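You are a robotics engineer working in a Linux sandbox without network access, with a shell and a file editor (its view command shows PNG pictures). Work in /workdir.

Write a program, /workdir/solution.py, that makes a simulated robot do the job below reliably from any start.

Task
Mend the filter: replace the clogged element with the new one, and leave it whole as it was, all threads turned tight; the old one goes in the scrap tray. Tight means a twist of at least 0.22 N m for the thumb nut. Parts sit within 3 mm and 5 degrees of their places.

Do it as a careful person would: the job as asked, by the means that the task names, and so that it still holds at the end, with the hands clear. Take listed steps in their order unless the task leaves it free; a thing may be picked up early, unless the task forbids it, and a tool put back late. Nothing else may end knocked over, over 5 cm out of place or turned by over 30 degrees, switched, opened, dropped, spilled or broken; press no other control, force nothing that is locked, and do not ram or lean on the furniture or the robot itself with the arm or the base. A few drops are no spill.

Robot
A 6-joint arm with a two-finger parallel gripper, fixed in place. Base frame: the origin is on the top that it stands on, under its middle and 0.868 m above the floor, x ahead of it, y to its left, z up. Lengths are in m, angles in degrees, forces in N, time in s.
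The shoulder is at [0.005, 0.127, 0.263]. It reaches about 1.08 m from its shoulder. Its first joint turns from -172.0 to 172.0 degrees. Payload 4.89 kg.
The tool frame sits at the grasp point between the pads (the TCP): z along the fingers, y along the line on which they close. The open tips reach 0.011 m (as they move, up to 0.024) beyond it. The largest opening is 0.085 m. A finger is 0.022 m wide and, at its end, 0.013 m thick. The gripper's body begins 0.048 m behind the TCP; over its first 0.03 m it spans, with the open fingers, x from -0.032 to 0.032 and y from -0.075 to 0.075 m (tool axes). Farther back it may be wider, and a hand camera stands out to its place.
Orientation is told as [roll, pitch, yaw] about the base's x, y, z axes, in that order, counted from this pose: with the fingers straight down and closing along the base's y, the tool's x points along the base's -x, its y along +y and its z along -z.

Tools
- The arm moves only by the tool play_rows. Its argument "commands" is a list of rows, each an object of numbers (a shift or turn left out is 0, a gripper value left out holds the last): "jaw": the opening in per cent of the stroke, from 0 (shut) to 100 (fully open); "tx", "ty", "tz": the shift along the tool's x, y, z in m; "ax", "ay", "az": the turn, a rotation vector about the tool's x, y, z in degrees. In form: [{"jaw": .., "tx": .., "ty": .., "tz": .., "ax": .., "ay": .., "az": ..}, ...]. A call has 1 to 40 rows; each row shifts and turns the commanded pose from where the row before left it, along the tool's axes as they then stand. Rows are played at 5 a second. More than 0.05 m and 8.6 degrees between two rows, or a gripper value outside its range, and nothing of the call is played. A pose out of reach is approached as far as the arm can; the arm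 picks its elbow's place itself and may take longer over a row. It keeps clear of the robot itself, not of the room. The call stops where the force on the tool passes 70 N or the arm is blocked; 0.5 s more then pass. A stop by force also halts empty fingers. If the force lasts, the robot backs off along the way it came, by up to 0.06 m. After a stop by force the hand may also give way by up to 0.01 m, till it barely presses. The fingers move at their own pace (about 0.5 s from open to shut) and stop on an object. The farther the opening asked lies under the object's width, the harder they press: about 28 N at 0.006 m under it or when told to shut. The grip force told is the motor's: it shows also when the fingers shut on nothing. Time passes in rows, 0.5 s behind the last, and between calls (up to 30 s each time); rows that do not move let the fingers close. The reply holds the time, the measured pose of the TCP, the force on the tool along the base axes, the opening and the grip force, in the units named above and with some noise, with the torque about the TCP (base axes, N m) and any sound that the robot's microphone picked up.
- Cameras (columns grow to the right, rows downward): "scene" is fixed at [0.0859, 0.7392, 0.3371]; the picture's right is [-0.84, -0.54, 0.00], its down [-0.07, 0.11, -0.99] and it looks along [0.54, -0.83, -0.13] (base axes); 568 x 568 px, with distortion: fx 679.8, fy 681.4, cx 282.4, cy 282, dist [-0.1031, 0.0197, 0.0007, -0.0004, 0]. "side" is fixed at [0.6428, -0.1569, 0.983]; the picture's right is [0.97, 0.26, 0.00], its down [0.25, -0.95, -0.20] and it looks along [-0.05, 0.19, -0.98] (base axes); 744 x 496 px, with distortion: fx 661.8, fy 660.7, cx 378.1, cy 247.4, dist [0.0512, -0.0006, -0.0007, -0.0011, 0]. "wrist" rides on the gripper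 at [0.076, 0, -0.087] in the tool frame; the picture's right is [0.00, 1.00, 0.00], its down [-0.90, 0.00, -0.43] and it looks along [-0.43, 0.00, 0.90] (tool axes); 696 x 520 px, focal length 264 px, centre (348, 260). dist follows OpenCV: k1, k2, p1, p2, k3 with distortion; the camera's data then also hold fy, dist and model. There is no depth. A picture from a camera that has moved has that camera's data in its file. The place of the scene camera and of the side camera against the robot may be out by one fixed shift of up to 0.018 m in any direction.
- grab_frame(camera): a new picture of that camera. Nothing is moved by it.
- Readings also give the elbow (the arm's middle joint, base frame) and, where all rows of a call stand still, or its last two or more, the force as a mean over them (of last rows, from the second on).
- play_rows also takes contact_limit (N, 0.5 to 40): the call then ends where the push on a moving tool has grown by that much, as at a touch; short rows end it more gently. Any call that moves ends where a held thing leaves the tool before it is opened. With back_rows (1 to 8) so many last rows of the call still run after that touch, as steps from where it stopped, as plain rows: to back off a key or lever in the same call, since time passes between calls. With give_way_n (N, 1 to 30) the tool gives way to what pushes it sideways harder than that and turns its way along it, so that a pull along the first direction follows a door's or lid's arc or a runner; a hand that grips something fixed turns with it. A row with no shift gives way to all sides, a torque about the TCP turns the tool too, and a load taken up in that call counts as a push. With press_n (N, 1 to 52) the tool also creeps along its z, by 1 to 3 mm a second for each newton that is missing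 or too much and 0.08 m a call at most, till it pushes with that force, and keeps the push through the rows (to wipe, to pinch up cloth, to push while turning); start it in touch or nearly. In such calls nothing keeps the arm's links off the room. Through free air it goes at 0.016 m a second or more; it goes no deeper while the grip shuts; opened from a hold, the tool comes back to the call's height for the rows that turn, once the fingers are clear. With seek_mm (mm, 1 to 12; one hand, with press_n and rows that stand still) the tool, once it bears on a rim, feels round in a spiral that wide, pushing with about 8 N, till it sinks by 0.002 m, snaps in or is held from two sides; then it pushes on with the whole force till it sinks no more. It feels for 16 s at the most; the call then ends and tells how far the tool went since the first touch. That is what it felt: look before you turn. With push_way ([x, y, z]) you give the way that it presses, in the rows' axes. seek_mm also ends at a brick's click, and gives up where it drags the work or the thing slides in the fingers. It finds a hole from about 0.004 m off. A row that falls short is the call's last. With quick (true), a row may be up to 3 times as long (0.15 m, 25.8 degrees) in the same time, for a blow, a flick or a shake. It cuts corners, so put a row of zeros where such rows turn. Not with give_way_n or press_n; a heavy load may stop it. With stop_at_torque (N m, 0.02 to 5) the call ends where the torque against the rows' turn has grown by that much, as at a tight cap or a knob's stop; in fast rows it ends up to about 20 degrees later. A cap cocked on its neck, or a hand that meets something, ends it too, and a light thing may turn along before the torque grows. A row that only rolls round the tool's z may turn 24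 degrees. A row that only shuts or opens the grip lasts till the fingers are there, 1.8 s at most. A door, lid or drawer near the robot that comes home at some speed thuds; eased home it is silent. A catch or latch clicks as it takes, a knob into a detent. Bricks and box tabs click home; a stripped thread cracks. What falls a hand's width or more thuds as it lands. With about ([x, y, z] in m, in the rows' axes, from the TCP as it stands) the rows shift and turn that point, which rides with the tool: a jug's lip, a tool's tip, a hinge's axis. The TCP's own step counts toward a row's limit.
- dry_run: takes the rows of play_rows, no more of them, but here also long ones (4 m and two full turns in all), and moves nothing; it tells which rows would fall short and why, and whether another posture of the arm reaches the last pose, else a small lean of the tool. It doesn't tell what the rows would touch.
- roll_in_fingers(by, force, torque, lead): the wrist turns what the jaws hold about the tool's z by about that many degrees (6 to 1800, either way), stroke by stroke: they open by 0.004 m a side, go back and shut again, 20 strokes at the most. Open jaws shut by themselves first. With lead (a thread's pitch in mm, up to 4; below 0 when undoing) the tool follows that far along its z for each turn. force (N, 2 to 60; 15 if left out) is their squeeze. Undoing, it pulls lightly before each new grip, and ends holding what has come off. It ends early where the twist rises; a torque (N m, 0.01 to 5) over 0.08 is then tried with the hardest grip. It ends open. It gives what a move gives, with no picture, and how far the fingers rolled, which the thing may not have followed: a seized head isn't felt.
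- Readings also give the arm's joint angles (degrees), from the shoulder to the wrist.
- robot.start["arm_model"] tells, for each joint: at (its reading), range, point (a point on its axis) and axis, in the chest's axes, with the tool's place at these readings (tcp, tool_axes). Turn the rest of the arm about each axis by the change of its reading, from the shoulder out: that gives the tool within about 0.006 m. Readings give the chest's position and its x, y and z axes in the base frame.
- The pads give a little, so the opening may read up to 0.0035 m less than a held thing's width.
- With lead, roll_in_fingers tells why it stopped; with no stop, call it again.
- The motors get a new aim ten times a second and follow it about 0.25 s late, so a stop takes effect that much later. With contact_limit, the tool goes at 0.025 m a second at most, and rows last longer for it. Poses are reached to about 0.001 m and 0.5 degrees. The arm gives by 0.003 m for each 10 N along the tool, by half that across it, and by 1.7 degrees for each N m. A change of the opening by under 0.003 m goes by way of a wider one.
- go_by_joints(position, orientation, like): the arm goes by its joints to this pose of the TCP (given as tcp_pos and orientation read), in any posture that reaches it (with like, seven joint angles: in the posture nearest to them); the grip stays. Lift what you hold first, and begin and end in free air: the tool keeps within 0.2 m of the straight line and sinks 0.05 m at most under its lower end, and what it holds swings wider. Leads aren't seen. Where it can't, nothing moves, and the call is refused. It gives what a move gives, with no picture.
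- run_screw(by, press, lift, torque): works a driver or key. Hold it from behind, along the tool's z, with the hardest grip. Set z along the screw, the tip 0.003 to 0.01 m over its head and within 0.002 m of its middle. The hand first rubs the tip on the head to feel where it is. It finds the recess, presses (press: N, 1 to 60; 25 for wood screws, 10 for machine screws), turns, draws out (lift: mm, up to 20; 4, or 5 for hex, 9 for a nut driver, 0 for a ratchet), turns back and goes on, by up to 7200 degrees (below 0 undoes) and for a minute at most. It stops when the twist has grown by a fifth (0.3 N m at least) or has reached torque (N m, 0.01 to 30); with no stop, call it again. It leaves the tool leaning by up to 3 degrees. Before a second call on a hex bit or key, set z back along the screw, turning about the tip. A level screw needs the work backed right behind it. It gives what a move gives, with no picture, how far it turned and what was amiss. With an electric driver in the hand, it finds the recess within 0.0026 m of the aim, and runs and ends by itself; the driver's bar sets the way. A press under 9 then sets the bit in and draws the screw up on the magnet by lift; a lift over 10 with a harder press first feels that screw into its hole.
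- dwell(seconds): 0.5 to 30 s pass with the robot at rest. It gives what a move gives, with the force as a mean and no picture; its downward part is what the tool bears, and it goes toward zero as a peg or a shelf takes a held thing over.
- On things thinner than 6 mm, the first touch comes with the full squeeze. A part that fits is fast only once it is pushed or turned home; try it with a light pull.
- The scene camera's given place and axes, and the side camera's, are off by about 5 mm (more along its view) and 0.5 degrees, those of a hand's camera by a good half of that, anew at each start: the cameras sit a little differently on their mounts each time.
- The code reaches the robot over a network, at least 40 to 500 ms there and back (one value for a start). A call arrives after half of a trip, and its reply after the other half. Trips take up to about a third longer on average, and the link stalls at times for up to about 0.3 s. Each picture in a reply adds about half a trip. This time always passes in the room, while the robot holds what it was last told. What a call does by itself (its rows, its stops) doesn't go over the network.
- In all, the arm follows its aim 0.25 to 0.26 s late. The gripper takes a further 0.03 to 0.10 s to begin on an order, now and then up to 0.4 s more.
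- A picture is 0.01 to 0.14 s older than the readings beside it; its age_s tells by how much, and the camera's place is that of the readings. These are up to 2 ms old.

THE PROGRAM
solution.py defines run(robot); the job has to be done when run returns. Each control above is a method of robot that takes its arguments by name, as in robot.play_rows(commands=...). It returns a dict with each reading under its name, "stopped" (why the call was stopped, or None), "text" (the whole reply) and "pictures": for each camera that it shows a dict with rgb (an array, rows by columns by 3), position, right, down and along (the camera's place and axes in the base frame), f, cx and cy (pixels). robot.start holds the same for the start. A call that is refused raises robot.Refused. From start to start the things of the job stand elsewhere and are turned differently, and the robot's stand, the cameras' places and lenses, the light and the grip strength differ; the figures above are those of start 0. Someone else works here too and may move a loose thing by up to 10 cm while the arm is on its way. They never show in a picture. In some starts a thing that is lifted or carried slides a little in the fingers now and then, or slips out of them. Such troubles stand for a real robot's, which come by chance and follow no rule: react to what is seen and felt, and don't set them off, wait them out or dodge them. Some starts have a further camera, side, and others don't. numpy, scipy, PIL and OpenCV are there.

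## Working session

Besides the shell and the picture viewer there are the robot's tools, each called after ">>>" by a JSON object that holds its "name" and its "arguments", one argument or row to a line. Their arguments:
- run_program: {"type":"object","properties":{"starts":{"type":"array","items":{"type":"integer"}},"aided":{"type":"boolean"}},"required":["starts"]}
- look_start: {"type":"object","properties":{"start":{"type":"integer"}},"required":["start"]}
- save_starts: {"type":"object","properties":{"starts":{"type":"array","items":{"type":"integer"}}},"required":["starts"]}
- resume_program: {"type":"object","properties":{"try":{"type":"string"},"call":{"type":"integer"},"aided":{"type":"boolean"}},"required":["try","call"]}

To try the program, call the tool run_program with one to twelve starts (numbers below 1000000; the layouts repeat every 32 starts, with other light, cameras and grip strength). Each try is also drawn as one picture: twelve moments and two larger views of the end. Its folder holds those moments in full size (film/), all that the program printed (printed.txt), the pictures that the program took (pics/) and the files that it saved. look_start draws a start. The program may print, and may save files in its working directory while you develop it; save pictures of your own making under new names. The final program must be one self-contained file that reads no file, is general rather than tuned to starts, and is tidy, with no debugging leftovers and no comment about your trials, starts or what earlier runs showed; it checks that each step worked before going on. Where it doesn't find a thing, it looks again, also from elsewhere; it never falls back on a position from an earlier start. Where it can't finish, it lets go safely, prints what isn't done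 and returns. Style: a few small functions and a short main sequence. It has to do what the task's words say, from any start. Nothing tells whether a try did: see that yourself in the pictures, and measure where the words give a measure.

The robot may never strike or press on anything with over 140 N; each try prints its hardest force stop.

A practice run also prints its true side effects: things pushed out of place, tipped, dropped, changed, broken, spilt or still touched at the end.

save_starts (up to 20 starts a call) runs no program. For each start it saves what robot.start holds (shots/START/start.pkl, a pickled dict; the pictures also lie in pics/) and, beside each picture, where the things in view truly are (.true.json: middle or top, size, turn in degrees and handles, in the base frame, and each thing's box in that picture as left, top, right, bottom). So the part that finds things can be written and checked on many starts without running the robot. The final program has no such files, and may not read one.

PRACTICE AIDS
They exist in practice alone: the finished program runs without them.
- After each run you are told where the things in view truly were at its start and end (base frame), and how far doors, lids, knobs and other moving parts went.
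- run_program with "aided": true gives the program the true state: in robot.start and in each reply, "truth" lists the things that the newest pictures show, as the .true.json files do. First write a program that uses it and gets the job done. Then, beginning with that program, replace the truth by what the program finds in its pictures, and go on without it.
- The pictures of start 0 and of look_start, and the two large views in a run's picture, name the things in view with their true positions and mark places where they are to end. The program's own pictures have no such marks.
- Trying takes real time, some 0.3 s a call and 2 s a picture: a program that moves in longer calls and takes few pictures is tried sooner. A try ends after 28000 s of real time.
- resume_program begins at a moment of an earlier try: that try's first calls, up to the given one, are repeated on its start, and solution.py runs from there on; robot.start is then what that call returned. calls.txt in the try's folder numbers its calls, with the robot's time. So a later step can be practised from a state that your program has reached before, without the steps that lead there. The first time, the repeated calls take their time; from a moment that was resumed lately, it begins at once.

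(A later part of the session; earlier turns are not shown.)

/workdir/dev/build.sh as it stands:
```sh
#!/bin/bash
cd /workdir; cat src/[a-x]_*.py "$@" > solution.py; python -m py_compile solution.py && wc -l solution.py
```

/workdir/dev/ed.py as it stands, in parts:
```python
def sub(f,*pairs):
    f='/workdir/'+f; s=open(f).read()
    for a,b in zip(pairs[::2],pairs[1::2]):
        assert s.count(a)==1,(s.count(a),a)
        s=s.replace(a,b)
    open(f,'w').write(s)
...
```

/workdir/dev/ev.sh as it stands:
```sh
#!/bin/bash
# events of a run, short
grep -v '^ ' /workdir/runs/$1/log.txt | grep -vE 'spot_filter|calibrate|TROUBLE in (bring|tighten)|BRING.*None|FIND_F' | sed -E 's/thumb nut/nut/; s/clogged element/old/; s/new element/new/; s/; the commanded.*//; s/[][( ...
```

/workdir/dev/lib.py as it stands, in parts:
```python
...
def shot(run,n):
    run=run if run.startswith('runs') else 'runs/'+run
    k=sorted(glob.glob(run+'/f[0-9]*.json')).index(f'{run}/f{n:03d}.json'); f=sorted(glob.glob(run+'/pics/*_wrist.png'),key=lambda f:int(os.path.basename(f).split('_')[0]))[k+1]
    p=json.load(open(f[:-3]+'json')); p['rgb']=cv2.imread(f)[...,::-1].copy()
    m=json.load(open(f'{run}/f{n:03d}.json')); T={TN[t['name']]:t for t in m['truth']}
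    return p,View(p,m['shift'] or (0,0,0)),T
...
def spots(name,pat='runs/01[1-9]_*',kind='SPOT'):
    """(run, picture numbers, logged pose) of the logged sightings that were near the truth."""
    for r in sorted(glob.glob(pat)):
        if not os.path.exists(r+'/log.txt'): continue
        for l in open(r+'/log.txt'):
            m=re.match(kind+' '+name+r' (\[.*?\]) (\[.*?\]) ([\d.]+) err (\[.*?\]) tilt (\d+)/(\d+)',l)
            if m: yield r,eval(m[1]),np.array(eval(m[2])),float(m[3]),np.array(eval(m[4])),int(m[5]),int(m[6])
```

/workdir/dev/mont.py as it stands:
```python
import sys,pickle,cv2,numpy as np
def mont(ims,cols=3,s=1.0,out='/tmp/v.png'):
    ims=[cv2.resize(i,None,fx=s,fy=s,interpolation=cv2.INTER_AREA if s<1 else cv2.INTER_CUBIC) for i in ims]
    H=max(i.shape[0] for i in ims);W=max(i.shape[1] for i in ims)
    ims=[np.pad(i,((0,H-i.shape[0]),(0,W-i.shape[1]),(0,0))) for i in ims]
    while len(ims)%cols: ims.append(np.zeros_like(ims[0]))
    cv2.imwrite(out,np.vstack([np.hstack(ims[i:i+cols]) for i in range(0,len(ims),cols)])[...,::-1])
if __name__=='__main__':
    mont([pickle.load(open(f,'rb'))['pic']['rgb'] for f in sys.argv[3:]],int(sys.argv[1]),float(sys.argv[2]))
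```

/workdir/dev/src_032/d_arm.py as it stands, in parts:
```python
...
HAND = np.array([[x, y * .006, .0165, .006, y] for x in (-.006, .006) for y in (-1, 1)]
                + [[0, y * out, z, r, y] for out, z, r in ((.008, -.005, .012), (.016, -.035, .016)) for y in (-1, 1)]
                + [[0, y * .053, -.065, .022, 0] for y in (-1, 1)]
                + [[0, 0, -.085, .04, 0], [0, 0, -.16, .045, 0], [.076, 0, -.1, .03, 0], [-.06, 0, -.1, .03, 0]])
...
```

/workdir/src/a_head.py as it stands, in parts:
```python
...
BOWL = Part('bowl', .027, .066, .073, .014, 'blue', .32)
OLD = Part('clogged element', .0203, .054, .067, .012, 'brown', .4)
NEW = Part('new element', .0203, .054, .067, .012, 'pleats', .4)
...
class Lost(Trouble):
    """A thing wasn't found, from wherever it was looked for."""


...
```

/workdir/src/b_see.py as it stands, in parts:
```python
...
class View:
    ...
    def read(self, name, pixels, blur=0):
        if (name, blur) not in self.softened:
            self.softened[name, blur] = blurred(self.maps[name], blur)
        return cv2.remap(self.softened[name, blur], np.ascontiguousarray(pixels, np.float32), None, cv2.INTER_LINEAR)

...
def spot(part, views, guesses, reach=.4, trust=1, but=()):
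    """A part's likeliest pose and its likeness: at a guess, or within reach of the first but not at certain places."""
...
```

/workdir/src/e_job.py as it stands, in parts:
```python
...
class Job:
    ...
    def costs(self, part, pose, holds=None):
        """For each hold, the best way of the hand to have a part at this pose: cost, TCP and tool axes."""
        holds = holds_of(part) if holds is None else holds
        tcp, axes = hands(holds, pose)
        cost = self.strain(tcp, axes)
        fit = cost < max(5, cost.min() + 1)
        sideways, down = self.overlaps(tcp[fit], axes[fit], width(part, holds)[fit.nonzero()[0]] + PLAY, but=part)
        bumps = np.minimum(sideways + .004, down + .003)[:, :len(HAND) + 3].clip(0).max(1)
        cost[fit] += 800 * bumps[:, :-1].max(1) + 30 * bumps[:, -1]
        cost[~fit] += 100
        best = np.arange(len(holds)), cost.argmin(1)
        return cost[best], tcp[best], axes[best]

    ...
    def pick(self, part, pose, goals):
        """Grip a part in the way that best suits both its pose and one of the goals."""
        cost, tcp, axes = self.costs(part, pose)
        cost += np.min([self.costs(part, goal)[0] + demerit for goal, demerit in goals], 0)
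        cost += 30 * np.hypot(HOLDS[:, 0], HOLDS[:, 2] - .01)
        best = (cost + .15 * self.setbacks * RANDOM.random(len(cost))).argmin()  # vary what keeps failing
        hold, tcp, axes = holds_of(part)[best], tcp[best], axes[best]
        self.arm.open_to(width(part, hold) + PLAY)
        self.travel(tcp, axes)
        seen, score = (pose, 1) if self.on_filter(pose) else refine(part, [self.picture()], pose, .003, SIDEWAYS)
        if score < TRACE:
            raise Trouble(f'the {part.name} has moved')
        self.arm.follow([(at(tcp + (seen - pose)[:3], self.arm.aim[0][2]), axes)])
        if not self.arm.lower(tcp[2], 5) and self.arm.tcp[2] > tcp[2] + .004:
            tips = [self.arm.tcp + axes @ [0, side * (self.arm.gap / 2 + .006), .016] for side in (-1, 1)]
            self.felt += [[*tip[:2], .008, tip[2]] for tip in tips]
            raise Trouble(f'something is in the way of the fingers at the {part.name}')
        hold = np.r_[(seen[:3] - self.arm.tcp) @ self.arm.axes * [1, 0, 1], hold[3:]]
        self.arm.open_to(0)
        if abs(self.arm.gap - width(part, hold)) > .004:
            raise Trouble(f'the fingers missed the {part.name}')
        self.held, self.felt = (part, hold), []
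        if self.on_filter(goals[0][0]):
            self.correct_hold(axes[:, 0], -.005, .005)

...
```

```bash
cd /workdir; cat dev/t30.py; cat > dev/t38.py <<'EOF'
exec(open('dev/lib.py').read())
T=[(r,ns,pose,score,err,t1,t2) for r,ns,pose,score,err,t1,t2 in spots('clogged element','runs/0[23]*') if np.linalg.norm(err)<20 and r>'runs/023']
print(len(T))
for r,ns,pose,s,err,t1,t2 in T[int(sys.argv[1])::6]:
    views=[shot(r,n)[1] for n in ns]
    true=pose[:3]-err/1000
    p,s2=spot(OLD,views,pose,reach=.15)
    print(r[-3:],ns[0],round(s,2),round(s2,2),'z',round(true[2],3),'err',err,((p[:3]-true)*1000).round(1),t1,round(np.degrees(np.arccos(p[5]))),t2,flush=True)
EOF
(OMP_NUM_THREADS=1 python dev/t38.py 0 > dev/o0.txt & OMP_NUM_THREADS=1 python dev/t38.py 3 > dev/o1.txt; wait); cat dev/o0.txt dev/o1.txt
```

```text
exec(open('dev/lib.py').read())
import random; random.seed(1)
C=[s for name in ('thumb nut','bowl','clogged element','new element') for s in spots(name,'runs/02[3-9]*') if s[1][0]>20]
def farness(s):
    l=[x for x in open(s[0]+'/log.txt') if x.startswith('SURVEY')][0]; return apart(np.array(eval(re.search(r'\[.*?\]',l)[0])),s[2])
C=[s for s in C if farness(s)>.13]; random.shuffle(C); C=C[:44][int(sys.argv[1])::2]
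_r=refine
for r,ns,pose,score,err,t1,t2 in C:
    S=[shot(r,n) for n in ns]; vs=[s[1] for s in S]
    if vs[0].eye[2]>.3: continue
    out=[]
    for part in (NUT,BOWL,OLD,NEW):
        T=[s[2][part]['centre'] for s in S if part in s[2] and 'centre' in s[2][part]]
        if part in (OLD,NEW,BOWL):
            l=[x for x in open(r+'/log.txt') if x.startswith('SURVEY')][0]; T.append(eval(re.search(r'\[.*?\]',l)[0]))
        def refine(part,views,poses,spread,ways=ANY_WAY):
            poses=np.atleast_2d(poses)
            if len(poses)>100:
                for t in T: poses=poses[apart(poses,np.array(t))>.06]
            elif spread==.006: return poses[0],0
            return _r(part,views,poses,spread,ways)
        p,s=spot(part,vs,upright(pose,.03),reach=.15)
        if any(apart(p,np.array(t))<.04 for t in T): s=-1
        out.append(round(float(s),2))
        if s>.8*part.sure: pickle.dump((r,ns,part.name,p,s),open(f'dev/fp_{r[-3:]}_{ns[0]}_{part.name[:3]}.pkl','wb'))
    print(r[-3:],ns[0],*out,end=' | ',flush=True)
150
134 61 0.54 0.62 z 0.067 err [-0.2  1.  -0. ] [0.5 0.9 0. ] 0 0 0
135 168 0.51 0.54 z 0.031 err [7.2 2.7 6.1] [ 2.3 -0.3 -0.4] 24 0 0
135 192 0.44 0.43 z 0.031 err [ 3.4 -8.2 -8.1] [ 4.2 -9.  -8.9] 0 0 0
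139 78 0.43 0.57 z 0.031 err [-1.  -0.7  0.6] [-0.4 -1.8 -0.5] 0 0 0
143 78 0.41 0.42 z 0.031 err [2.6 1.5 0.9] [1.6 1.1 0.5] 0 0 0
144 164 0.43 0.48 z 0.031 err [ 2.4 -0.9  2.3] [ 1.3 -2.8  2.2] 0 0 0
147 61 0.56 0.58 z 0.067 err [-0.3 -0.8 -1.3] [-0.6 -0.8 -1.8] 0 0 0
147 195 0.37 0.51 z 0.031 err [3.5 8.2 7.9] [ 1.7 -1.3  3. ] 26 0 0
147 231 0.42 0.54 z 0.032 err [2.8 8.1 4.5] [ 1.2  0.4 -1. ] 24 0 0
149 90 0.76 0.78 z 0.067 err [-0.6  0.3 -0.7] [-0.2  0.6 -0.6] 0 0 0
151 198 0.37 0.36 z 0.031 err [ 2.5 -2.8 -1.1] [ 0.3  3.3 -4.1] 0 0 0
154 82 0.74 0.78 z 0.067 err [ 1.2 -0.9 -2.1] [ 1.3 -0.8 -2. ] 0 0 0
157 64 0.74 0.74 z 0.067 err [ 0.   0.  -0.2] [ 0.  -0.  -0.5] 0 0 0
158 105 0.68 0.72 z 0.031 err [-0.3 -0.  -0.7] [-1.3  1.2 -1.2] 0 0 0
159 251 0.45 0.54 z 0.031 err [-1.1 -0.2  0.4] [-0.6 -0.6 -0.2] 0 0 0
156 102 0.6 0.65 z 0.067 err [ 0.3  1.  -0.8] [ 0.7  1.  -0.3] 0 0 0
161 79 0.49 0.5 z 0.067 err [ 0.6  0.7 -2.9] [ 0.1  0.4 -2.9] 0 0 0
163 81 0.35 0.44 z 0.031 err [-1.3 -0.5 -0.1] [ 0.7  1.8 -0. ] 0 0 0
165 65 0.62 0.64 z 0.067 err [-0.2  1.1  0.2] [-0.4  1.1  0.4] 0 0 0
169 93 0.44 0.57 z 0.031 err [-0.5  0.1  1.7] [ 1.4 -1.2  0.4] 0 0 0
173 211 0.33 0.48 z 0.031 err [ 0.9  2.4 -4. ] [ 0.3 -2.6  0. ] 0 0 0
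177 76 0.58 0.59 z 0.067 err [-1.8 -0.1 -2.3] [-1.6 -0.2 -2.5] 0 0 0
163 244 0.47 0.51 z 0.031 err [ 1.4 -0.7  0.1] [ 1.6  0.9 -0.4] 0 0 0
168 243 0.43 0.48 z 0.031 err [ 0.7 -0.5 -0.1] [ 0.9  1.2 -0.4] 0 0 0
171 290 0.52 0.61 z 0.031 err [1.4 0.1 0.6] [ 1.3  0.3 -0.1] 0 0 0
150
135 61 0.44 0.43 z 0.067 err [-2.6  0.2 -4.1] [-1.9  0.7 -3.4] 0 0 0
135 180 0.38 0.46 z 0.031 err [-3.3 -1.8 -4. ] [ 0.3 -1.7  0.9] 0 0 0
138 78 0.55 0.65 z 0.031 err [ 0.9  0.  -0.4] [ 0.7 -0.5 -1.4] 0 0 0
140 78 0.46 0.51 z 0.031 err [2.1 0.6 0.6] [ 1.2  1.6 -0.6] 0 0 0
143 224 0.47 0.5 z 0.031 err [ 2.  -0.1  0.4] [ 1.1 -0.2  1.3] 0 0 0
146 82 0.44 0.5 z 0.031 err [-0.8  2.   1.7] [ 2.5 -1.7  2.1] 0 0 0
147 86 0.42 0.56 z 0.031 err [ 1.9 10.   5.6] [ 0.5 -0.1  0.3] 28 0 0
147 207 0.54 0.5 z 0.031 err [2.5 5.4 5.9] [ 1.1  0.9 -0.7] 20 0 0
148 252 0.51 0.68 z 0.031 err [ 1.4 -0.4 -0.7] [ 1.1 -0.6 -1.4] 0 0 0
151 157 0.65 0.66 z 0.067 err [ 1.3 -0.1 -3.4] [ 1.7 -0.1 -3.7] 0 0 0
152 83 0.52 0.58 z 0.031 err [-0.   0.2  0.3] [-0.3  0.5  0.2] 0 0 0
154 216 0.44 0.54 z 0.031 err [ 0.5  0.4 -1.6] [ 2.9  0.4 -1.5] 0 0 0
158 64 0.76 0.81 z 0.067 err [ 0.1 -0.6 -0. ] [ 0.3 -0.3 -0. ] 0 0 0
158 237 0.54 0.63 z 0.031 err [-0.6  0.6 -0.1] [ 0.6  1.  -0.4] 0 0 0
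155 221 0.53 0.57 z 0.031 err [-1.   0.8 -0.9] [ 1.   0.1 -1.5] 0 0 0
160 59 0.72 0.75 z 0.067 err [0.4 0.6 0.2] [0.8 0.1 0.2] 0 0 0
162 59 0.59 0.59 z 0.067 err [0.5 1.7 0.3] [1.  1.4 0.4] 0 0 0
164 101 0.58 0.64 z 0.03 err [ 0.1 -0.4 -2.3] [ 0.2 -0.8 -2.4] 0 0 171
165 103 0.51 0.63 z 0.031 err [ 0.4 -1.3 -1.7] [ 1.  -1.4 -1.7] 0 0 0
173 82 0.53 0.57 z 0.067 err [ 0.5  0.2 -2.6] [ 0.1  0.6 -2.2] 0 0 0
174 81 0.83 0.87 z 0.021 err [ 0.6 -0.  -0.7] [ 0.  -0.2 -0.4] 90 90 90
177 221 0.42 0.62 z 0.031 err [-1.3  0.2  1.2] [-2.4 -0.4  1.6] 0 0 0
166 176 0.52 0.6 z 0.031 err [-1.   2.  -0.4] [-0.1  0.9 -1. ] 0 0 0
170 223 0.44 0.53 z 0.031 err [-1.1  0.3  0.6] [-0.6  0.4 -0.6] 0 0 0
172 80 0.64 0.66 z 0.067 err [-0.2 -0.6 -0.6] [-0.4 -0.2 -0.3] 0 0 0
```

```bash
cd /workdir; cat > dev/e1.py <<'EOF'
exec(open('dev/ed.py').read())
sub('src/a_head.py',"'brown', .4)","'brown', .3)")
sub('src/e_job.py',
"""        bumps = np.minimum(sideways + .004, down + .003)[:, :len(HAND) + 3].clip(0).max(1)
        cost[fit] += 800 * bumps[:, :-1].max(1) + 30 * bumps[:, -1]
""","""        bumps = np.minimum(sideways + .004, down + .003).clip(0)
        hand, wrist = bumps[:, :len(HAND)].max(1), bumps[:, len(HAND):len(HAND) + 3].max(1)
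        cost[fit] += 800 * hand[:, :-1].max(1) + 30 * hand[:, -1] + 4000 * wrist[:, :-1].max(1)
""",
"""        cost, tcp, axes = self.costs(part, pose)
        cost += np.min(""","""        cost, tcp, axes = self.costs(part, pose)
        if cost.min() > 60:
            raise Lost(f'the {part.name} is out of reach')
        cost += np.min(""",
)
sub('src/a_head.py','''"""A thing wasn't found, from wherever it was looked for."""''','''"""A thing is out of reach, or wasn't found from wherever it was looked for."""''')
EOF
python dev/e1.py; dev/build.sh dev/harness.py dev/drop2.py; rm dev/fp_*_clo.pkl; sed 's/for part in (NUT,BOWL,OLD,NEW)/for part in (OLD,)/' dev/t30.py > dev/t39.py; (OMP_NUM_THREADS=1 python dev/t39.py 0 & OMP_NUM_THREADS=1 python dev/t39.py 1; wait)
```

```text
991 solution.py
160 75 0.04 | 161 137 0.15 | 177 133 0.17 | 155 311 0.2 | 147 223 0.17 | 162 140 0.11 | 158 153 0.16 | 134 178 0.04 | 160 119 0.16 | 155 132 0.03 | 149 141 0.08 | 169 204 0.04 | 163 154 0.19 | 157 83 0.04 | 139 164 0.05 | 173 211 0.05 | 136 83 0.0 | 161 155 0.18 | 156 287 0.17 | 136 71 0.01 | 177 160 0.08 | 148 252 0.05 | 161 95 0.05 | 163 260 0.15 | 155 116 0.2 | 157 88 0.14 | 161 178 0.12 | 177 55 -1.0 | 162 170 0.12 | 156 57 0.17 | 160 207 0.04 | 163 170 0.17 | 173 150 0.12 | 163 174 0.16 | 155 215 0.21 | 
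```

>>> {"name": "run_program", "arguments": {
  "starts": [167,171,178,179,180,181],
  "aided": true
}}

```text
start 167: the program ran to its end; ended at 507 s after 87 calls; force stops 0; side effects: filter knob on the floor; picture: runs/033_start167/film.png
truly, at the start (base frame, m): element middle [0.399, -0.474, 0.027], turned 158.0 degrees; filter bowl middle [0.555, -0.506, 0.073], turned 135.0 degrees; thumb nut middle [0.555, -0.506, 0.116], turned 135.0 degrees; clogged element middle [0.555, -0.506, 0.067], turned 135.0 degrees; scrap tray top [0.679, -0.622, 0.004], turned 135.0 degrees; gauge lift lever middle [0.121, -0.646, 0.148], turned to -0.0 degrees (shut 0.0, open 50.0); sanding block middle [0.262, -0.516, 0.015], turned 139.0 degrees; sponge middle [0.148, -0.403, 0.016]; gauge plunger middle [0.141, -0.693, 0.069], slid to -0.0 (shut 0.0, open 0.026); bench scale tare button middle [-0.006, -0.452, 0.019], slid to -0.0 (shut 0.0, open 0.002); chip brush middle [0.339, -0.658, 0.008], turned -135.0 degrees; bench scale middle [-0.028, -0.552, 0.009], turned 135.0 degrees
truly, at the end (base frame, m): element middle [0.399, -0.474, 0.027], turned 158.0 degrees; filter bowl middle [0.555, -0.506, 0.073], turned 135.0 degrees; thumb nut middle [0.919, 1.38, -0.851], turned -174.0 degrees; clogged element middle [0.555, -0.506, 0.067], turned 135.0 degrees; scrap tray top [0.679, -0.622, 0.004], turned 135.0 degrees; chip brush middle [0.339, -0.658, 0.008], turned -135.0 degrees; sanding block middle [0.262, -0.516, 0.015], turned 139.0 degrees; outfeed tray middle [0.467, -0.75, 0.007], turned 135.0 degrees; engraved plate middle [0.52, -0.803, 0.008], turned 136.0 degrees; gauge lift lever middle [0.121, -0.646, 0.148],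 turned to -0.0 degrees (shut 0.0, open 50.0); gauge plunger middle [0.141, -0.693, 0.069], slid to -0.0 (shut 0.0, open 0.026); scrap tray middle [0.679, -0.622, 0.011], turned 135.0 degrees; engraving bit middle [0.279, -0.858, 0.032], turned 135.0 degrees; engraving bit middle [0.301, -0.881, 0.032], turned 135.0 degrees; bit block middle [0.29, -0.87, 0.012], turned 135.0 degrees; engraving bit middle [0.324, -0.904, 0.032], turned 135.0 degrees
truly, parts that move: gauge lift lever turns from 0 (shut) to 50 (open) degrees: -0 at the start, -0 to -0 on the way, -0 at the end; gauge plunger slides from 0 (shut) to 26 (open) mm: -0 at the start, -0 to -0 on the way, -0 at the end; bench scale tare button slides from 0 (shut) to 2 (open) mm: -0 at the start, -0 to -0 on the way, -0 at the end; top tool cabinet drawer slides from 0 (shut) to 375 (open) mm: 0 at the start, 0 to 0 on the way, 0 at the end; second tool cabinet drawer slides from 0 (shut) to 375 (open) mm: 0 at the start, 0 to 0 on the way, 0 at the end; emergency stop slides from 0 (shut) to 8 (open) mm: 0 at the start, 0 to 0 on the way, 0 at the end
Trying again: the held thing left the tool
Stopped: the thumb nut is not to be seen. Not done: taking the nut off, taking the bowl off, scrapping the clogged element, fitting the new element, fitting the bowl, fitting and tightening the nut, checking the scrap tray

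start 171: the program ran to its end; ended at 948 s after 242 calls; force stops 0; side effects: none; picture: runs/033_start171/film.png
truly, at the start (base frame, m): element middle [0.857, -0.071, 0.027], turned -176.0 degrees; filter bowl middle [0.8, 0.015, 0.073], turned 0.0 degrees; thumb nut middle [0.8, 0.015, 0.116], turned 0.0 degrees; clogged element middle [0.8, 0.015, 0.067], turned 0.0 degrees; scrap tray top [0.63, 0.01, 0.004], turned 0.0 degrees; black plate middle [0.41, 0.25, 0.008], turned -2.0 degrees; black plate middle [0.484, 0.25, 0.008], turned 0.0 degrees; infeed tray middle [0.41, 0.25, 0.007], turned 0.0 degrees; buffer tray middle [0.48, 0.44, 0.007], turned 0.0 degrees; black plate middle [0.335, 0.25, 0.008], turned 1.0 degrees; engraved plate middle [0.615, 0.25, 0.008], turned 1.0 degrees; miscut plate middle [0.52, 0.572, 0.004], turned 91.0 degrees; engraving bit middle [0.682, 0.46, 0.032], turned 0.0 degrees
truly, at the end (base frame, m): element middle [0.8, 0.015, 0.067], turned -91.0 degrees; filter bowl middle [0.8, 0.015, 0.073], turned 0.0 degrees; thumb nut middle [0.8, 0.015, 0.116], turned -43.0 degrees; clogged element middle [0.635, 0.014, 0.031], turned 0.0 degrees; scrap tray top [0.63, 0.01, 0.004], turned 0.0 degrees; scrap tray middle [0.63, 0.01, 0.011], turned 0.0 degrees; engraved plate middle [0.615, 0.25, 0.008], turned 1.0 degrees; outfeed tray middle [0.69, 0.25, 0.007], turned 0.0 degrees; black plate middle [0.484, 0.25, 0.008], turned 0.0 degrees; top tool cabinet drawer middle [0.785, 0.041, -0.169], slid to 0.0 (shut 0.0, open 0.375); black plate middle [0.41, 0.25, 0.008], turned -2.0 degrees; infeed tray middle [0.41, 0.25, 0.007], turned 0.0 degrees; chip brush middle [0.845, 0.275, 0.008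], turned 90.0 degrees; black plate middle [0.335, 0.25, 0.008], turned 1.0 degrees
truly, parts that move: top tool cabinet drawer slides from 0 (shut) to 375 (open) mm: 0 at the start, 0 to 0 on the way, 0 at the end; second tool cabinet drawer slides from 0 (shut) to 375 (open) mm: 0 at the start, 0 to 0 on the way, 0 at the end; gauge lift lever turns from 0 (shut) to 50 (open) degrees: -0 at the start, -0 to -0 on the way, -0 at the end; gauge plunger slides from 0 (shut) to 26 (open) mm: -0 at the start, -0 to -0 on the way, -0 at the end
Trying again: the held thing left the tool
Trying again: the held thing left the tool
The filter is mended.

start 178: the program ran to its end; ended at 568 s after 114 calls; force stops 0; side effects: filter bowl on the floor; picture: runs/033_start178/film.png
truly, at the start (base frame, m): element middle [0.737, -0.075, 0.027], turned -176.0 degrees; filter bowl middle [0.8, 0.015, 0.073], turned 0.0 degrees; thumb nut middle [0.8, 0.015, 0.116], turned 0.0 degrees; clogged element middle [0.8, 0.015, 0.067], turned 0.0 degrees; scrap tray top [0.63, 0.01, 0.004], turned 0.0 degrees; scrap tray middle [0.63, 0.01, 0.011], turned 0.0 degrees; engraved plate middle [0.615, 0.25, 0.008], turned 1.0 degrees; black plate middle [0.484, 0.25, 0.008], turned 0.0 degrees; black plate middle [0.41, 0.25, 0.008], turned -2.0 degrees; outfeed tray middle [0.69, 0.25, 0.007], turned 0.0 degrees; infeed tray middle [0.41, 0.25, 0.007], turned 0.0 degrees; black plate middle [0.335, 0.25, 0.008], turned 1.0 degrees
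truly, at the end (base frame, m): element middle [0.737, -0.075, 0.027], turned -176.0 degrees; filter bowl middle [0.991, -0.312, -0.84], turned 40.0 degrees; thumb nut middle [0.903, 0.054, 0.011], turned -14.0 degrees; clogged element middle [0.799, 0.015, 0.067], turned 1.0 degrees; scrap tray top [0.63, 0.01, 0.004], turned 0.0 degrees; sanding block middle [1.0, 0.23, 0.015], turned 4.0 degrees; sponge middle [1.16, 0.23, 0.016]; chip brush middle [0.845, 0.275, 0.008], turned 90.0 degrees
truly, parts that move: top tool cabinet drawer slides from 0 (shut) to 375 (open) mm: 0 at the start, 0 to 0 on the way, 0 at the end; gauge lift lever turns from 0 (shut) to 50 (open) degrees: -0 at the start, -0 to -0 on the way, -0 at the end; gauge plunger slides from 0 (shut) to 26 (open) mm: -0 at the start, -0 to -0 on the way, -0 at the end; bench scale tare button slides from 0 (shut) to 2 (open) mm: -0 at the start, -0 to -0 on the way, -0 at the end
Trying again: the held thing left the tool
Trying again: out of reach, approached as far as the arm can
Stopped: the bowl is not to be seen. Not done: taking the bowl off, scrapping the clogged element, fitting the new element, fitting the bowl, fitting and tightening the nut, checking the scrap tray

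start 179: the program ran to its end; ended at 1097 s after 289 calls; force stops 0; side effects: none; picture: runs/033_start179/film.png
truly, at the start (base frame, m): element middle [0.513, 0.03, 0.027], turned 86.0 degrees; filter bowl middle [0.7, 0.085, 0.073], turned 180.0 degrees; thumb nut middle [0.7, 0.085, 0.116], turned 180.0 degrees; clogged element middle [0.7, 0.085, 0.067], turned 180.0 degrees; scrap tray top [0.87, 0.09, 0.004], turned 180.0 degrees; sanding block middle [0.5, -0.13, 0.015], turned -176.0 degrees; scrap tray middle [0.87, 0.09, 0.011], turned 180.0 degrees; chip brush middle [0.655, -0.175, 0.008], turned -90.0 degrees
truly, at the end (base frame, m): element middle [0.7, 0.085, 0.067], turned -127.0 degrees; filter bowl middle [0.701, 0.084, 0.073], turned -168.0 degrees; thumb nut middle [0.7, 0.085, 0.116], turned 79.0 degrees; clogged element middle [0.866, 0.087, 0.024], turned 0.0 degrees; scrap tray top [0.87, 0.09, 0.004], turned -180.0 degrees; scrap tray middle [0.87, 0.09, 0.011], turned -180.0 degrees; engraved plate middle [0.885, -0.15, 0.008], turned -179.0 degrees; outfeed tray middle [0.81, -0.15, 0.007], turned 180.0 degrees; black plate middle [1.016, -0.15, 0.008], turned -180.0 degrees; black plate middle [1.09, -0.15, 0.008], turned 178.0 degrees; infeed tray middle [1.09, -0.15, 0.007], turned 180.0 degrees; chip brush middle [0.655, -0.175, 0.008], turned -90.0 degrees; top tool cabinet drawer middle [0.715, 0.058, -0.169], slid to 0.0 (shut 0.0, open 0.375); black plate middle [1.165, -0.15, 0.008], turned -179.0 degrees; sanding block middle [0.5, -0.13, 0.015], turned -176.0 degrees; engraving bit middle [0.818, -0.36, 0.032], turned 180.0 degrees
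truly, parts that move: gauge lift lever turns from 0 (shut) to 50 (open) degrees: -0 at the start, -0 to -0 on the way, -0 at the end; top tool cabinet drawer slides from 0 (shut) to 375 (open) mm: 0 at the start, 0 to 0 on the way, 0 at the end; second tool cabinet drawer slides from 0 (shut) to 375 (open) mm: 0 at the start, 0 to 0 on the way, 0 at the end; gauge plunger slides from 0 (shut) to 26 (open) mm: -0 at the start, -0 to -0 on the way, -0 at the end; bench scale tare button slides from 0 (shut) to 2 (open) mm: -0 at the start, -0 to -0 on the way, -0 at the end
Trying again: the held thing left the tool
Trying again: stopped in row 15: the held thing left the tool; the commanded pose is now the measured one
Trying again: the held thing left the tool
Trying again: the new element does not go down
Trying again: the thumb nut has moved
The filter is mended.

start 180: the program ran to its end; ended at 806 s after 197 calls; force stops 0; side effects: none; picture: runs/033_start180/film.png
truly, at the start (base frame, m): element middle [0.321, -0.494, 0.027], turned -118.0 degrees; filter bowl middle [0.414, -0.435, 0.073], turned 135.0 degrees; thumb nut middle [0.414, -0.435, 0.116], turned 135.0 degrees; clogged element middle [0.414, -0.435, 0.067], turned 135.0 degrees; scrap tray top [0.537, -0.552, 0.004], turned 135.0 degrees
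truly, at the end (base frame, m): element middle [0.414, -0.435, 0.067], turned -73.0 degrees; filter bowl middle [0.413, -0.435, 0.073], turned 137.0 degrees; thumb nut middle [0.414, -0.435, 0.116], turned 51.0 degrees; clogged element middle [0.53, -0.55, 0.031], turned 135.0 degrees; scrap tray top [0.537, -0.552, 0.004], turned 135.0 degrees; scrap tray middle [0.537, -0.552, 0.011], turned 135.0 degrees; engraved plate middle [0.378, -0.732, 0.008], turned 136.0 degrees; outfeed tray middle [0.325, -0.679, 0.007], turned 135.0 degrees; black plate middle [0.471, -0.824, 0.008], turned 135.0 degrees; chip brush middle [0.198, -0.587, 0.008], turned -135.0 degrees; black plate middle [0.523, -0.877, 0.008], turned 133.0 degrees; infeed tray middle [0.523, -0.877, 0.007], turned 135.0 degrees; top tool cabinet drawer middle [0.406, -0.464, -0.169], slid to 0.0 (shut 0.0, open 0.375); black plate middle [0.576, -0.93, 0.008], turned 136.0 degrees; sanding block middle [0.12, -0.445, 0.015], turned 139.0 degrees; engraving bit middle [0.182, -0.833, 0.032], turned 135.0 degrees
truly, parts that move: top tool cabinet drawer slides from 0 (shut) to 375 (open) mm: 0 at the start, 0 to 0 on the way, 0 at the end; gauge lift lever turns from 0 (shut) to 50 (open) degrees: -0 at the start, -0 to -0 on the way, -0 at the end; gauge plunger slides from 0 (shut) to 26 (open) mm: -0 at the start, -0 to -0 on the way, -0 at the end
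Trying again: the held thing left the tool
Trying again: the held thing left the tool
The filter is mended.

start 181: the program ran to its end; ended at 916 s after 210 calls; force stops 0; side effects: none; picture: runs/033_start181/film.png
truly, at the start (base frame, m): element middle [0.914, 0.07, 0.027], turned -57.0 degrees; filter bowl middle [0.8, 0.015, 0.073], turned 0.0 degrees; thumb nut middle [0.8, 0.015, 0.116], turned 0.0 degrees; clogged element middle [0.8, 0.015, 0.067], turned 0.0 degrees; scrap tray top [0.63, 0.01, 0.004], turned 0.0 degrees; black plate middle [0.484, 0.25, 0.008], turned 0.0 degrees; black plate middle [0.41, 0.25, 0.008], turned -2.0 degrees; infeed tray middle [0.41, 0.25, 0.007], turned 0.0 degrees; engraved plate middle [0.615, 0.25, 0.008], turned 1.0 degrees; black plate middle [0.335, 0.25, 0.008], turned 1.0 degrees; scrap tray middle [0.63, 0.01, 0.011], turned 0.0 degrees; outfeed tray middle [0.69, 0.25, 0.007], turned 0.0 degrees
truly, at the end (base frame, m): element middle [0.8, 0.015, 0.067], turned -71.0 degrees; filter bowl middle [0.801, 0.015, 0.073], turned -15.0 degrees; thumb nut middle [0.8, 0.015, 0.116], turned 114.0 degrees; clogged element middle [0.631, 0.008, 0.031], turned 5.0 degrees; scrap tray top [0.63, 0.01, 0.004], turned 0.0 degrees; scrap tray middle [0.63, 0.01, 0.011], turned 0.0 degrees; engraved plate middle [0.615, 0.25, 0.008], turned 1.0 degrees; outfeed tray middle [0.69, 0.25, 0.007], turned 0.0 degrees; black plate middle [0.484, 0.25, 0.008], turned 0.0 degrees; top tool cabinet drawer middle [0.785, 0.041, -0.169], slid to 0.0 (shut 0.0, open 0.375); black plate middle [0.41, 0.25, 0.008], turned -2.0 degrees; infeed tray middle [0.41, 0.25, 0.007], turned 0.0 degrees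; chip brush middle [0.845, 0.275, 0.008], turned 90.0 degrees; black plate middle [0.335, 0.25, 0.008], turned 1.0 degrees
truly, parts that move: top tool cabinet drawer slides from 0 (shut) to 375 (open) mm: 0 at the start, 0 to 0 on the way, 0 at the end; gauge lift lever turns from 0 (shut) to 50 (open) degrees: -0 at the start, -0 to -0 on the way, -0 at the end; gauge plunger slides from 0 (shut) to 26 (open) mm: -0 at the start, -0 to -0 on the way, -0 at the end
Trying again: the held thing left the tool
Trying again: the held thing left the tool
The filter is mended.
```

```bash
cd /workdir; dev/ev.sh 033_start178; grep -n -A14 DROPPED runs/033_start178/log.txt | cut -c1-210; dev/ev.sh 033_start179 | sed -n 1,200p
```

```text
SPOT new 14 16 .736 -.075 .027 0 0 1.0 1.04 err -.5 -.4 0 tilt 0/0 21s
SURVEY .8 .015 0 shift 2.5 -.3 .5 err -.2 -.1 .5 tilt 0/0
SPOT nut 18 20 .8 .015 .116 0 0 1.0 .92 err 0 .4 -.4 tilt 0/0 7s
UNSCREW None
PUT .904 .054 .011 -.002 -.001 1.0 .1 -.1 -15.0
SPOT nut 36 38 .903 .053 .01 0 0 1.0 .91 err -.4 -.6 -.5 tilt 0/0 14s
BRING nut bench True
SPOT bowl 40 42 .8 .015 .073 0 0 1.0 .42 err .2 -.5 -.4 tilt 0/0 3s
PICK bowl .1 0 -15.1 hold -.001 0 .025 0 0 -1.0 err .1 1.0 .2 tilt 0/0
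DROPPED travel 2 .873 -.007 .174
TROUBLE in put the held thing left the tool
SPOT bowl 57 59 .796 .064 .027 -.984 .181 0 .14 err -195.4 375.6 867.4 tilt 90/90 5s
SPOT bowl 61 63 1.247 -.061 .055 .122 .113 -.986 .13 err 255.8 251.3 895.4 tilt 170/90 5s
SPOT bowl 65 67 .629 -.333 .066 -.922 .387 0 .19 err -362.4 -21.2 906.2 tilt 90/90 4s
SPOT bowl 69 71 .565 -.208 .027 .989 -.147 0 .09 err -425.5 103.7 867.4 tilt 90/90 8s
SPOT bowl 73 75 1.318 -.044 .056 .373 .268 -.888 .17 err 326.6 267.9 895.6 tilt 153/90 4s
SPOT bowl 77 79 .493 .198 .025 -.964 .264 0 .18 err -497.5 509.6 865.1 tilt 90/90 6s
SPOT bowl 81 83 1.331 -.049 .041 .34 .241 -.909 .18 err 339.6 263.0 881.3 tilt 155/90 8s
SPOT bowl 89 91 .8 .079 .031 -.996 .092 0 .17 err -190.9 390.8 871.0 tilt 90/90 6s
SPOT bowl 93 95 .801 .084 .023 .988 -.157 0 .14 err -189.8 396.2 863.5 tilt 90/90 6s
SPOT bowl 97 99 .788 .057 .029 .987 -.159 0 .16 err -203.3 368.5 868.9 tilt 90/90 7s
SPOT bowl 101 103 1.318 -.044 .05 .409 .295 -.864 .17 err 326.9 267.7 890.2 tilt 150/90 6s
SPOT bowl 105 107 .495 .188 .031 -.986 .168 0 .17 err -495.7 499.6 871.4 tilt 90/90 6s
SPOT bowl 109 111 1.331 -.049 .041 .255 .208 -.944 .18 err 339.9 262.5 880.9 tilt 161/90 6s
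58:DROPPED travel 2 [0.873, -0.007, 0.174]
59-TROUBLE in put the held thing left the tool
60-TROUBLE in bring the held thing left the tool
61- 52 play  2 t 360.9 [0.8729, -0.0072, 0.1744] [0.0, 0.0, -15.1] F [0.1, -0.1, 0.2] -0.05 gap 0.077 j [-9.9, 50.5, 5.1]   
62- 53 play  1 t 362.0 [0.8723, -0.0036, 0.1933] [0.0, -0.1, -15.1] F [0.1, -0.7, 0.4] 0.02 gap 0.077 j [-9.8, 49.5, 5.3]   
63- 54 dwel {'seconds': 2} 0 t 364.9 [0.8723, -0.0036, 0.1933] [0.0, 0.0, -15.1] F [-0.2, 0.4, -1.3] 0.0 gap 0.077 j [-9.8, 49.5, 5.2]   
64- 55 play  2 t 366.4 [0.8723, -0.0036, 0.1933] [0.0, 0.0, -15.1] F [-0.2, 0.5, -0.4] -0.02 gap 0.0851 j [-9.8, 49.5, 5.2]   
65- 56 play  12 t 369.7 [0.8757, 0.0354, 0.26] [0.2, 0.0, -90.1] F [-0.4, 0.0, -0.2] 0.0 gap 0.0851 j [-7.0, 48.0, 83.1]   
66- 58 play  24 t 376.1 [0.861, -0.0453, 0.258] [0.0, -0.3, 70.4] F [0.1, 0.2, 0.3] -0.01 gap 0.0851 j [-12.9, 45.5, -83.3]   
67-SPOT bowl [57, 59] [0.796, 0.064, 0.027, -0.984, 0.181, 0.0] 0.14 err [-195.4, 375.6, 867.4] tilt 90/90 5s
68- 60 play  2 t 382.2 [0.8603, -0.0454, 0.2595] [0.0, -0.3, 70.1] F [-0.2, -0.3, 0.7] -0.02 gap 0.0851 j [-12.9, 45.5, -83.1]   
69- 62 play  24 t 388.6 [0.8721, 0.0332, 0.259] [-0.1, -0.1, -90.0] F [0.1, -0.2, -0.6] -0.01 gap 0.0851 j [-7.1, 47.7, 83.0]   
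70-SPOT bowl [61, 63] [1.247, -0.061, 0.055, 0.122, 0.113, -0.986] 0.13 err [255.8, 251.3, 895.4] tilt 170/90 5s
71- 64 play  4 t 394.2 [0.8012, 0.0556, 0.2599] [0.2, 0.0, -89.5] F [0.2, 0.1, -0.2] 0.0 gap 0.0851 j [-6.1, 36.4, 83.4]   
72- 66 play  24 t 400.5 [0.7884, -0.0221, 0.2601] [-0.1, 0.0, 70.6] F [-0.4, 0.9, 0.5] -0.01 gap 0.0851 j [-12.4, 34.3, -83.0]   
SPOT new 14 16 .513 .03 .027 0 0 1.0 .84 err -.2 -.4 0 tilt 0/0 16s
SURVEY .7 .084 0 shift 3.5 3.1 -1.2 err .2 -.8 .5 tilt 0/0
SPOT nut 18 20 .7 .085 .115 0 0 1.0 .92 err .4 -.4 -.5 tilt 0/0 15s
UNSCREW None
DROPPED travel 20 .587 .06 .068
TROUBLE in put the held thing left the tool
SPOT nut 38 40 .578 -.032 .01 0 0 1.0 .82 err -.1 -.4 -.5 tilt 0/0 17s
SPOT nut 42 44 .577 -.032 .01 0 0 1.0 .86 err -.8 .2 -.5 tilt 0/0 19s
BRING nut bench True
SPOT bowl 46 48 .7 .084 .071 0 0 1.0 .38 err -.5 -.9 -2.4 tilt 0/0 4s
PICK bowl .2 0 .1 hold -.002 0 .023 0 0 -1.0 err 2.5 -.2 .9 tilt 0/0
PUT .571 .084 .034 .003 -.002 1.0 .1 .1 .1
SPOT bowl 61 63 .569 .083 .033 0 0 1.0 .72 err -.7 -.1 0 tilt 0/0 7s
BRING bowl bench True
SPOT old 65 67 .699 .084 .066 0 0 1.0 .64 err -.5 -1.0 -.7 tilt 0/0 6s
PICK old .1 0 .1 hold 0 0 .021 0 0 -1.0 err .2 .8 .1 tilt 0/0
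TROUBLE in put stopped in row 15: the held thing left the tool
SPOT old 80 82 .7 .085 .065 0 0 1.0 .73 err -.5 -.3 -1.5 tilt 0/0 5s
SPOT old 84 86 .7 .085 .066 0 0 1.0 .58 err .3 .5 -.8 tilt 0/0 8s
PICK old .2 -.1 .1 hold 0 0 .021 0 0 -1.0 err .2 -.4 0 tilt 0/0
DROPPED travel 3 .793 .085 .144
TROUBLE in put the held thing left the tool
SPOT old 102 104 .777 .09 .029 .884 .041 .466 .51 err -2.4 -.6 -.6 tilt 62/61 10s
SPOT old 106 108 .777 .09 .028 .889 .007 .457 .45 err -2.1 -.8 -1.8 tilt 63/61 10s
FIT pick old 112 3.9 -.3 0 .68 err 1.8 -1.1 -1.8 tilt 63/61
PICK old -.1 2.7 .3 hold .009 0 .022 -.866 0 -.5 err .8 .2 -2.6 tilt 63/61
PUT .868 .088 .02 -.001 -1.0 -.003 -.1 30.2 -90.2
SPOT old 122 124 .868 .088 .023 .032 .999 0 .41 err 2.2 1.5 -1.2 tilt 90/90 8s
BRING old tray True
SPOT new 127 129 .513 .029 .027 0 0 1.0 .92 err 0 -.7 0 tilt 0/0 8s
FIT pick new 132 -.4 0 0 .81 err -.4 -.7 0 tilt 0/0
FIT correct_hold new 136 .3 0 0 .7 err 0 -1.1 .2 tilt 0/0
PICK new 0 0 .1 hold .001 0 .02 0 0 -1.0 err 0 -1.1 .2 tilt 0/0
FIT correct_hold new 138 0 0 8.8 .21 err 12.3 -.4 24.2 tilt 0/33
TROUBLE in put the new does not go down
TROUBLE in put something is in the way of the new
SPOT new 151 153 .777 -.031 .018 .932 -.362 0 1.15 err .1 -1.4 -1.7 tilt 90/90 9s
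SPOT new 155 157 .777 -.031 .02 .925 -.38 0 .98 err -.4 -.6 .3 tilt 90/90 8s
FIT pick new 160 -1.5 1.5 0 .45 err -1.9 .9 .3 tilt 90/90
PICK new 0 .1 67.6 hold -.001 0 .012 0 -1.0 0 err .6 .5 .7 tilt 90/90
PUT .773 -.019 .02 -1.0 -.002 .005 -.3 -.3 -90.0
SPOT new 170 172 .776 -.018 .019 .992 -.123 0 .86 err 3.0 -.5 -.8 tilt 90/90 8s
FIT pick new 175 -4.1 -3.1 0 .37 err -1.1 -3.6 .3 tilt 90/90
PICK new -.1 -40.2 -6.8 hold .008 0 .011 -.766 0 .643 err 0 1.2 -.3 tilt 90/90
PUT .772 -.022 .029 -.001 -.007 -1.0 .2 49.9 -59.8
SPOT new 185 187 .77 -.021 .027 0 0 1.0 .75 err -.5 .3 0 tilt 0/0 7s
FIT pick new 190 -1.1 .2 0 .92 err -1.6 .5 0 tilt 0/0
FIT correct_hold new 194 1.3 -.3 0 .73 err .2 -.7 .3 tilt 0/0
PICK new -.1 -.1 -14.9 hold -.001 0 .022 0 0 -1.0 err .2 -.7 .3 tilt 0/0
FIT correct_hold new 196 0 0 .4 .83 err 1.2 0 1.6 tilt 0/0
PUT .701 .085 .068 .009 .002 1.0 -.1 .5 -.1
SPOT new 204 206 .7 .085 .067 0 0 1.0 .79 err -.1 0 -.4 tilt 0/0 5s
BRING new filter True
SPOT bowl 208 210 .579 .093 .033 0 0 1.0 .79 err -.1 -.6 0 tilt 0/0 5s
FIT pick bowl 213 -.8 .2 0 .82 err -.9 -.4 0 tilt 0/0
FIT correct_hold bowl 217 -.3 0 0 .67 err -.7 .9 .5 tilt 0/0
PICK bowl 0 .1 .1 hold -.001 0 .023 0 0 -1.0 err -.7 .9 .5 tilt 0/0
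FIT correct_hold bowl 219 0 0 .4 .62 err -.1 -.8 1.7 tilt 0/0
PUT .7 .085 .075 0 .007 1.0 -.3 0 .1
SPOT bowl 227 229 .7 .083 .072 0 0 1.0 .42 err -.6 -.6 -1.0 tilt 0/0 3s
BRING bowl filter True
SPOT nut 231 233 .578 -.033 .01 0 0 1.0 .89 err -.3 -.7 -.5 tilt 0/0 11s
FIT pick nut 236 .1 7.4 0 0 err 38.8 -52.3 -.5 tilt 0/0
TROUBLE in pick the nut has moved
SPOT nut 242 244 .537 .027 .01 0 0 1.0 .9 err -1.6 .5 -.5 tilt 0/0 10s
SPOT nut 246 248 .539 .027 .01 0 0 1.0 .87 err .4 0 -.5 tilt 0/0 12s
FIT pick nut 251 .3 1.5 0 .87 err .7 1.4 -.5 tilt 0/0
FIT correct_hold nut 255 0 0 0 .63 err 1.7 -.2 -1.8 tilt 0/1
PICK nut -.3 0 -14.9 hold -.001 0 .016 0 0 -1.0 err 1.7 -.2 -1.8 tilt 0/1
FIT correct_hold nut 257 0 0 -.3 .68 err 2.1 .7 -1.8 tilt 1/2
PUT .7 .085 .122 -.003 -.002 1.0 .1 -.2 .0
TIGHTEN False
SPOT nut 265 267 .699 .083 .123 0 0 1.0 .9 err -.6 -1.5 -.5 tilt 0/0 7s
BRING nut filter True
SPOT nut 280 282 .701 .085 .115 0 0 1.0 .92 err .6 -.5 -1.2 tilt 0/0 6s
TIGHTEN True
SPOT old 284 286 .865 .088 .023 -.016 1.0 0 .43 err -1.4 1.2 -1.1 tilt 90/90 7s
BRING old tray True
```

```bash
cd /workdir; dev/build.sh; awk 'length>120 {print NR": "length": "$0}' solution.py; python -m pyflakes solution.py 2>&1 | head
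```

```text
904 solution.py
85: 126:     maps = dict(light=light, seam=np.clip(grain / .03, 0, 1), red=red, redness=redness, pale=pale, blue=np.clip(-warm, 0, .4),
88: 123:                 brown=np.clip(np.minimum(warm - .06, warmest - warm) / .07, 0, 1) * np.clip(-light / .2, 0, 1) * (1 - red),
121: 127:         row, column = np.unravel_index(RANDOM.choice(weight.size, len(heights), p=weight.ravel() / weight.sum()), weight.shape)
160: 123:         return np.mean([self.mean(self.view.read(name, self.middle + s * (self.points - self.middle))) for s in shares], 0)
258: 125:     axis = unit(pose[3:] * ([0, 0, 1] if abs(pose[5]) > (.99 if raised else .97) else [1, 1, 0] if abs(pose[5]) < .2 else 1))
317: 122: LEANS = np.array([np.r_[way * np.sin(lean), -np.cos(lean)] for lean in np.radians(range(0, 50, 5)) for way in circle(12)])
366: 130:     axes = frame(pose[3:], sides) @ frame(holds[:, 3:], np.where(holds[:, 4:5], [1, 0, 0], [0, 1, 0])).transpose(0, 2, 1)[:, None]
393: 126:                 yield dict(zip(('tx', 'ty', 'tz', 'ax', 'ay', 'az'), (np.r_[(next_tcp - tcp) @ axes, turn] / count).tolist()))
416: 123:         reached = np.argmin([np.linalg.norm(tcp - self.tcp) + np.linalg.norm(axes - self.axes) / 5 for tcp, axes in poses])
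441: 125: # Likenesses: a part is still there; it is on the filter or worth a closer look; it is where it was left; it can be measured.
521: 125:         reach = 10 * over(np.maximum(arm.stretch, raised.stretch), .785) + over(.22, np.minimum(arm.stretch, raised.stretch))
580: 124:         hints = sorted((spot_filter(View(p)) for p in self.arm.robot.start['pictures'].values()), key=lambda hint: -hint[1])
675: 124:         return is_upright(part, pose) and pose[2] < part.height / 2 + .005 and np.linalg.norm(pose[:3] - self.filter) > .075
690: 121:         """Bare places on the bench with room for the fingers, close by and well away from the brink, and their costs."""
python3.13: No module named pyflakes
```

```bash
cd /workdir; awk '/PICK new/ && !d {p=1} p {print; n++} n>18 {exit}' runs/033_start179/log.txt | cut -c1-220; cat > dev/t40.py <<'EOF'
exec(open('dev/lib.py').read())
ims=[]
for n in (136,138):
    p,v,T=shot('033_start179',n); ims.append(p['rgb']); print(T.get(NEW))
cv2.imwrite('dev/o.png',np.hstack(ims)[...,::-1])
EOF
python dev/t40.py; grep -h "FIT correct_hold" runs/0[23]*/log.txt | awk '{print}' | grep -E "tilt [0-9]+/([3-9]|[1-9][0-9])$" | cut -c1-120
```

```text
{'name': 'element', 'centre': [0.513, 0.029, 0.027], 'size': [0.042, 0.04, 0.054], 'yaw': 86.0, 'tilt': 0, 'foot_top_z': [0.0, 0.054]}
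{'name': 'element', 'centre': [0.687, 0.084, 0.141], 'size': [0.042, 0.04, 0.054], 'yaw': 81.0, 'tilt': 33, 'foot_top_z': [0.106, 0.176]}
FIT correct_hold thumb nut [53] [0.0, 0.0, 0.2] 0.49 err [-2.3, -0.8, -0.7] tilt 90/90
FIT correct_hold thumb nut [69] [-1.2, -1.1, -1.4] 0.76 err [0.6, 0.2, -1.5] tilt 90/90
FIT correct_hold thumb nut [91] [-0.6, -0.8, 0.0] 0.7 err [0.7, 0.4, -0.0] tilt 90/90
FIT correct_hold thumb nut [93] [0.0, 0.0, -0.0] 0.72 err [0.7, -0.9, 0.6] tilt 90/90
FIT correct_hold thumb nut [109] [0.3, 0.3, 0.3] 0.58 err [0.3, -0.8, 0.2] tilt 90/90
FIT correct_hold thumb nut [173] [-0.4, 0.4, 0.0] 0.54 err [0.3, -0.5, -0.2] tilt 0/4
FIT correct_hold thumb nut [175] [0.0, 0.0, -0.1] 0.67 err [0.2, -0.8, -0.4] tilt 0/4
FIT correct_hold bowl [143] [-0.5, 0.1, 0.1] 0.34 err [-0.3, -0.7, 1.9] tilt 14/13
FIT correct_hold new element [155] [-0.5, 0.1, -0.1] 0.4 err [0.8, 0.4, 0.3] tilt 90/90
FIT correct_hold new element [157] [0.0, 0.0, -0.7] 0.46 err [0.1, -0.6, -1.2] tilt 90/90
FIT correct_hold new element [173] [0.0, -0.0, -0.1] 0.64 err [1.9, -0.9, 0.4] tilt 90/90
FIT correct_hold thumb nut [187] [-0.2, 0.3, 0.0] 0.68 err [-0.7, -0.3, -0.3] tilt 0/5
FIT correct_hold thumb nut [189] [0.0, 0.0, -0.1] 0.72 err [0.7, -1.3, -0.7] tilt 0/5
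FIT correct_hold bowl [107] [1.1, -0.6, -0.7] 0.62 err [2.9, -1.6, -1.8] tilt 90/90
FIT correct_hold bowl [109] [0.0, 0.0, -4.6] 0.75 err [-4.4, -3.2, -7.0] tilt 90/90
FIT correct_hold bowl [125] [-0.6, -0.6, -0.7] 0.77 err [2.8, 1.6, -0.3] tilt 90/90
FIT correct_hold thumb nut [68] [0.0, 0.0, 0.0] 0.47 err [-0.3, -4.0, 0.9] tilt 90/90
FIT correct_hold thumb nut [84] [-0.0, 0.2, -0.3] 0.33 err [-1.9, -0.3, -0.5] tilt 90/90
FIT correct_hold bowl [178] [-0.7, 0.0, 0.6] 0.49 err [0.8, 0.6, 1.0] tilt 90/90
FIT correct_hold bowl [163] [2.7, -1.5, -0.5] 0.53 err [2.3, -1.1, 1.6] tilt 90/90
FIT correct_hold bowl [165] [0.0, 0.0, -0.3] 0.76 err [-0.9, -3.4, -0.2] tilt 90/90
FIT correct_hold bowl [181] [0.0, -0.6, 0.5] 0.6 err [-0.3, -2.3, -0.0] tilt 90/90
FIT correct_hold thumb nut [192] [1.5, -2.6, 0.0] 0.58 err [1.1, -2.0, -0.4] tilt 0/5
FIT correct_hold thumb nut [194] [0.0, 0.0, -0.2] 0.7 err [0.4, -1.6, -2.0] tilt 0/5
FIT correct_hold thumb nut [296] [0.4, 0.7, 0.0] 0.67 err [-1.1, 0.8, -0.5] tilt 0/5
FIT correct_hold thumb nut [298] [0.0, 0.0, 0.1] 0.69 err [0.8, -0.4, -1.5] tilt 0/5
FIT correct_hold thumb nut [210] [1.5, -2.5, 0.0] 0.6 err [0.6, -2.1, -0.4] tilt 0/5
FIT correct_hold thumb nut [212] [0.0, 0.0, 0.6] 0.65 err [0.1, 0.1, -1.1] tilt 0/5
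FIT correct_hold thumb nut [163] [0.4, -0.7, 0.0] 0.67 err [1.1, -0.5, -0.5] tilt 0/3
FIT correct_hold thumb nut [182] [1.2, 0.0, 0.0] 0.68 err [2.4, -0.1, -0.3] tilt 0/3
FIT correct_hold thumb nut [184] [0.0, 0.0, -0.3] 0.66 err [-0.1, -1.3, -0.2] tilt 0/3
FIT correct_hold thumb nut [147] [0.3, 0.6, 0.0] 0.64 err [1.3, 1.6, -0.5] tilt 0/5
FIT correct_hold thumb nut [149] [0.0, 0.0, 0.2] 0.65 err [-1.5, 2.8, -2.0] tilt 0/5
FIT correct_hold thumb nut [216] [0.0, 0.0, 0.4] 0.69 err [0.6, 0.1, 1.1] tilt 0/3
FIT correct_hold thumb nut [194] [1.1, -0.3, 0.0] 0.64 err [1.1, -0.7, -0.3] tilt 0/5
FIT correct_hold thumb nut [196] [0.0, 0.0, 0.4] 0.72 err [0.2, -0.0, 0.2] tilt 0/5
FIT correct_hold new element [138] [0.0, 0.0, 8.8] 0.21 err [12.3, -0.4, 24.2] tilt 0/33
```

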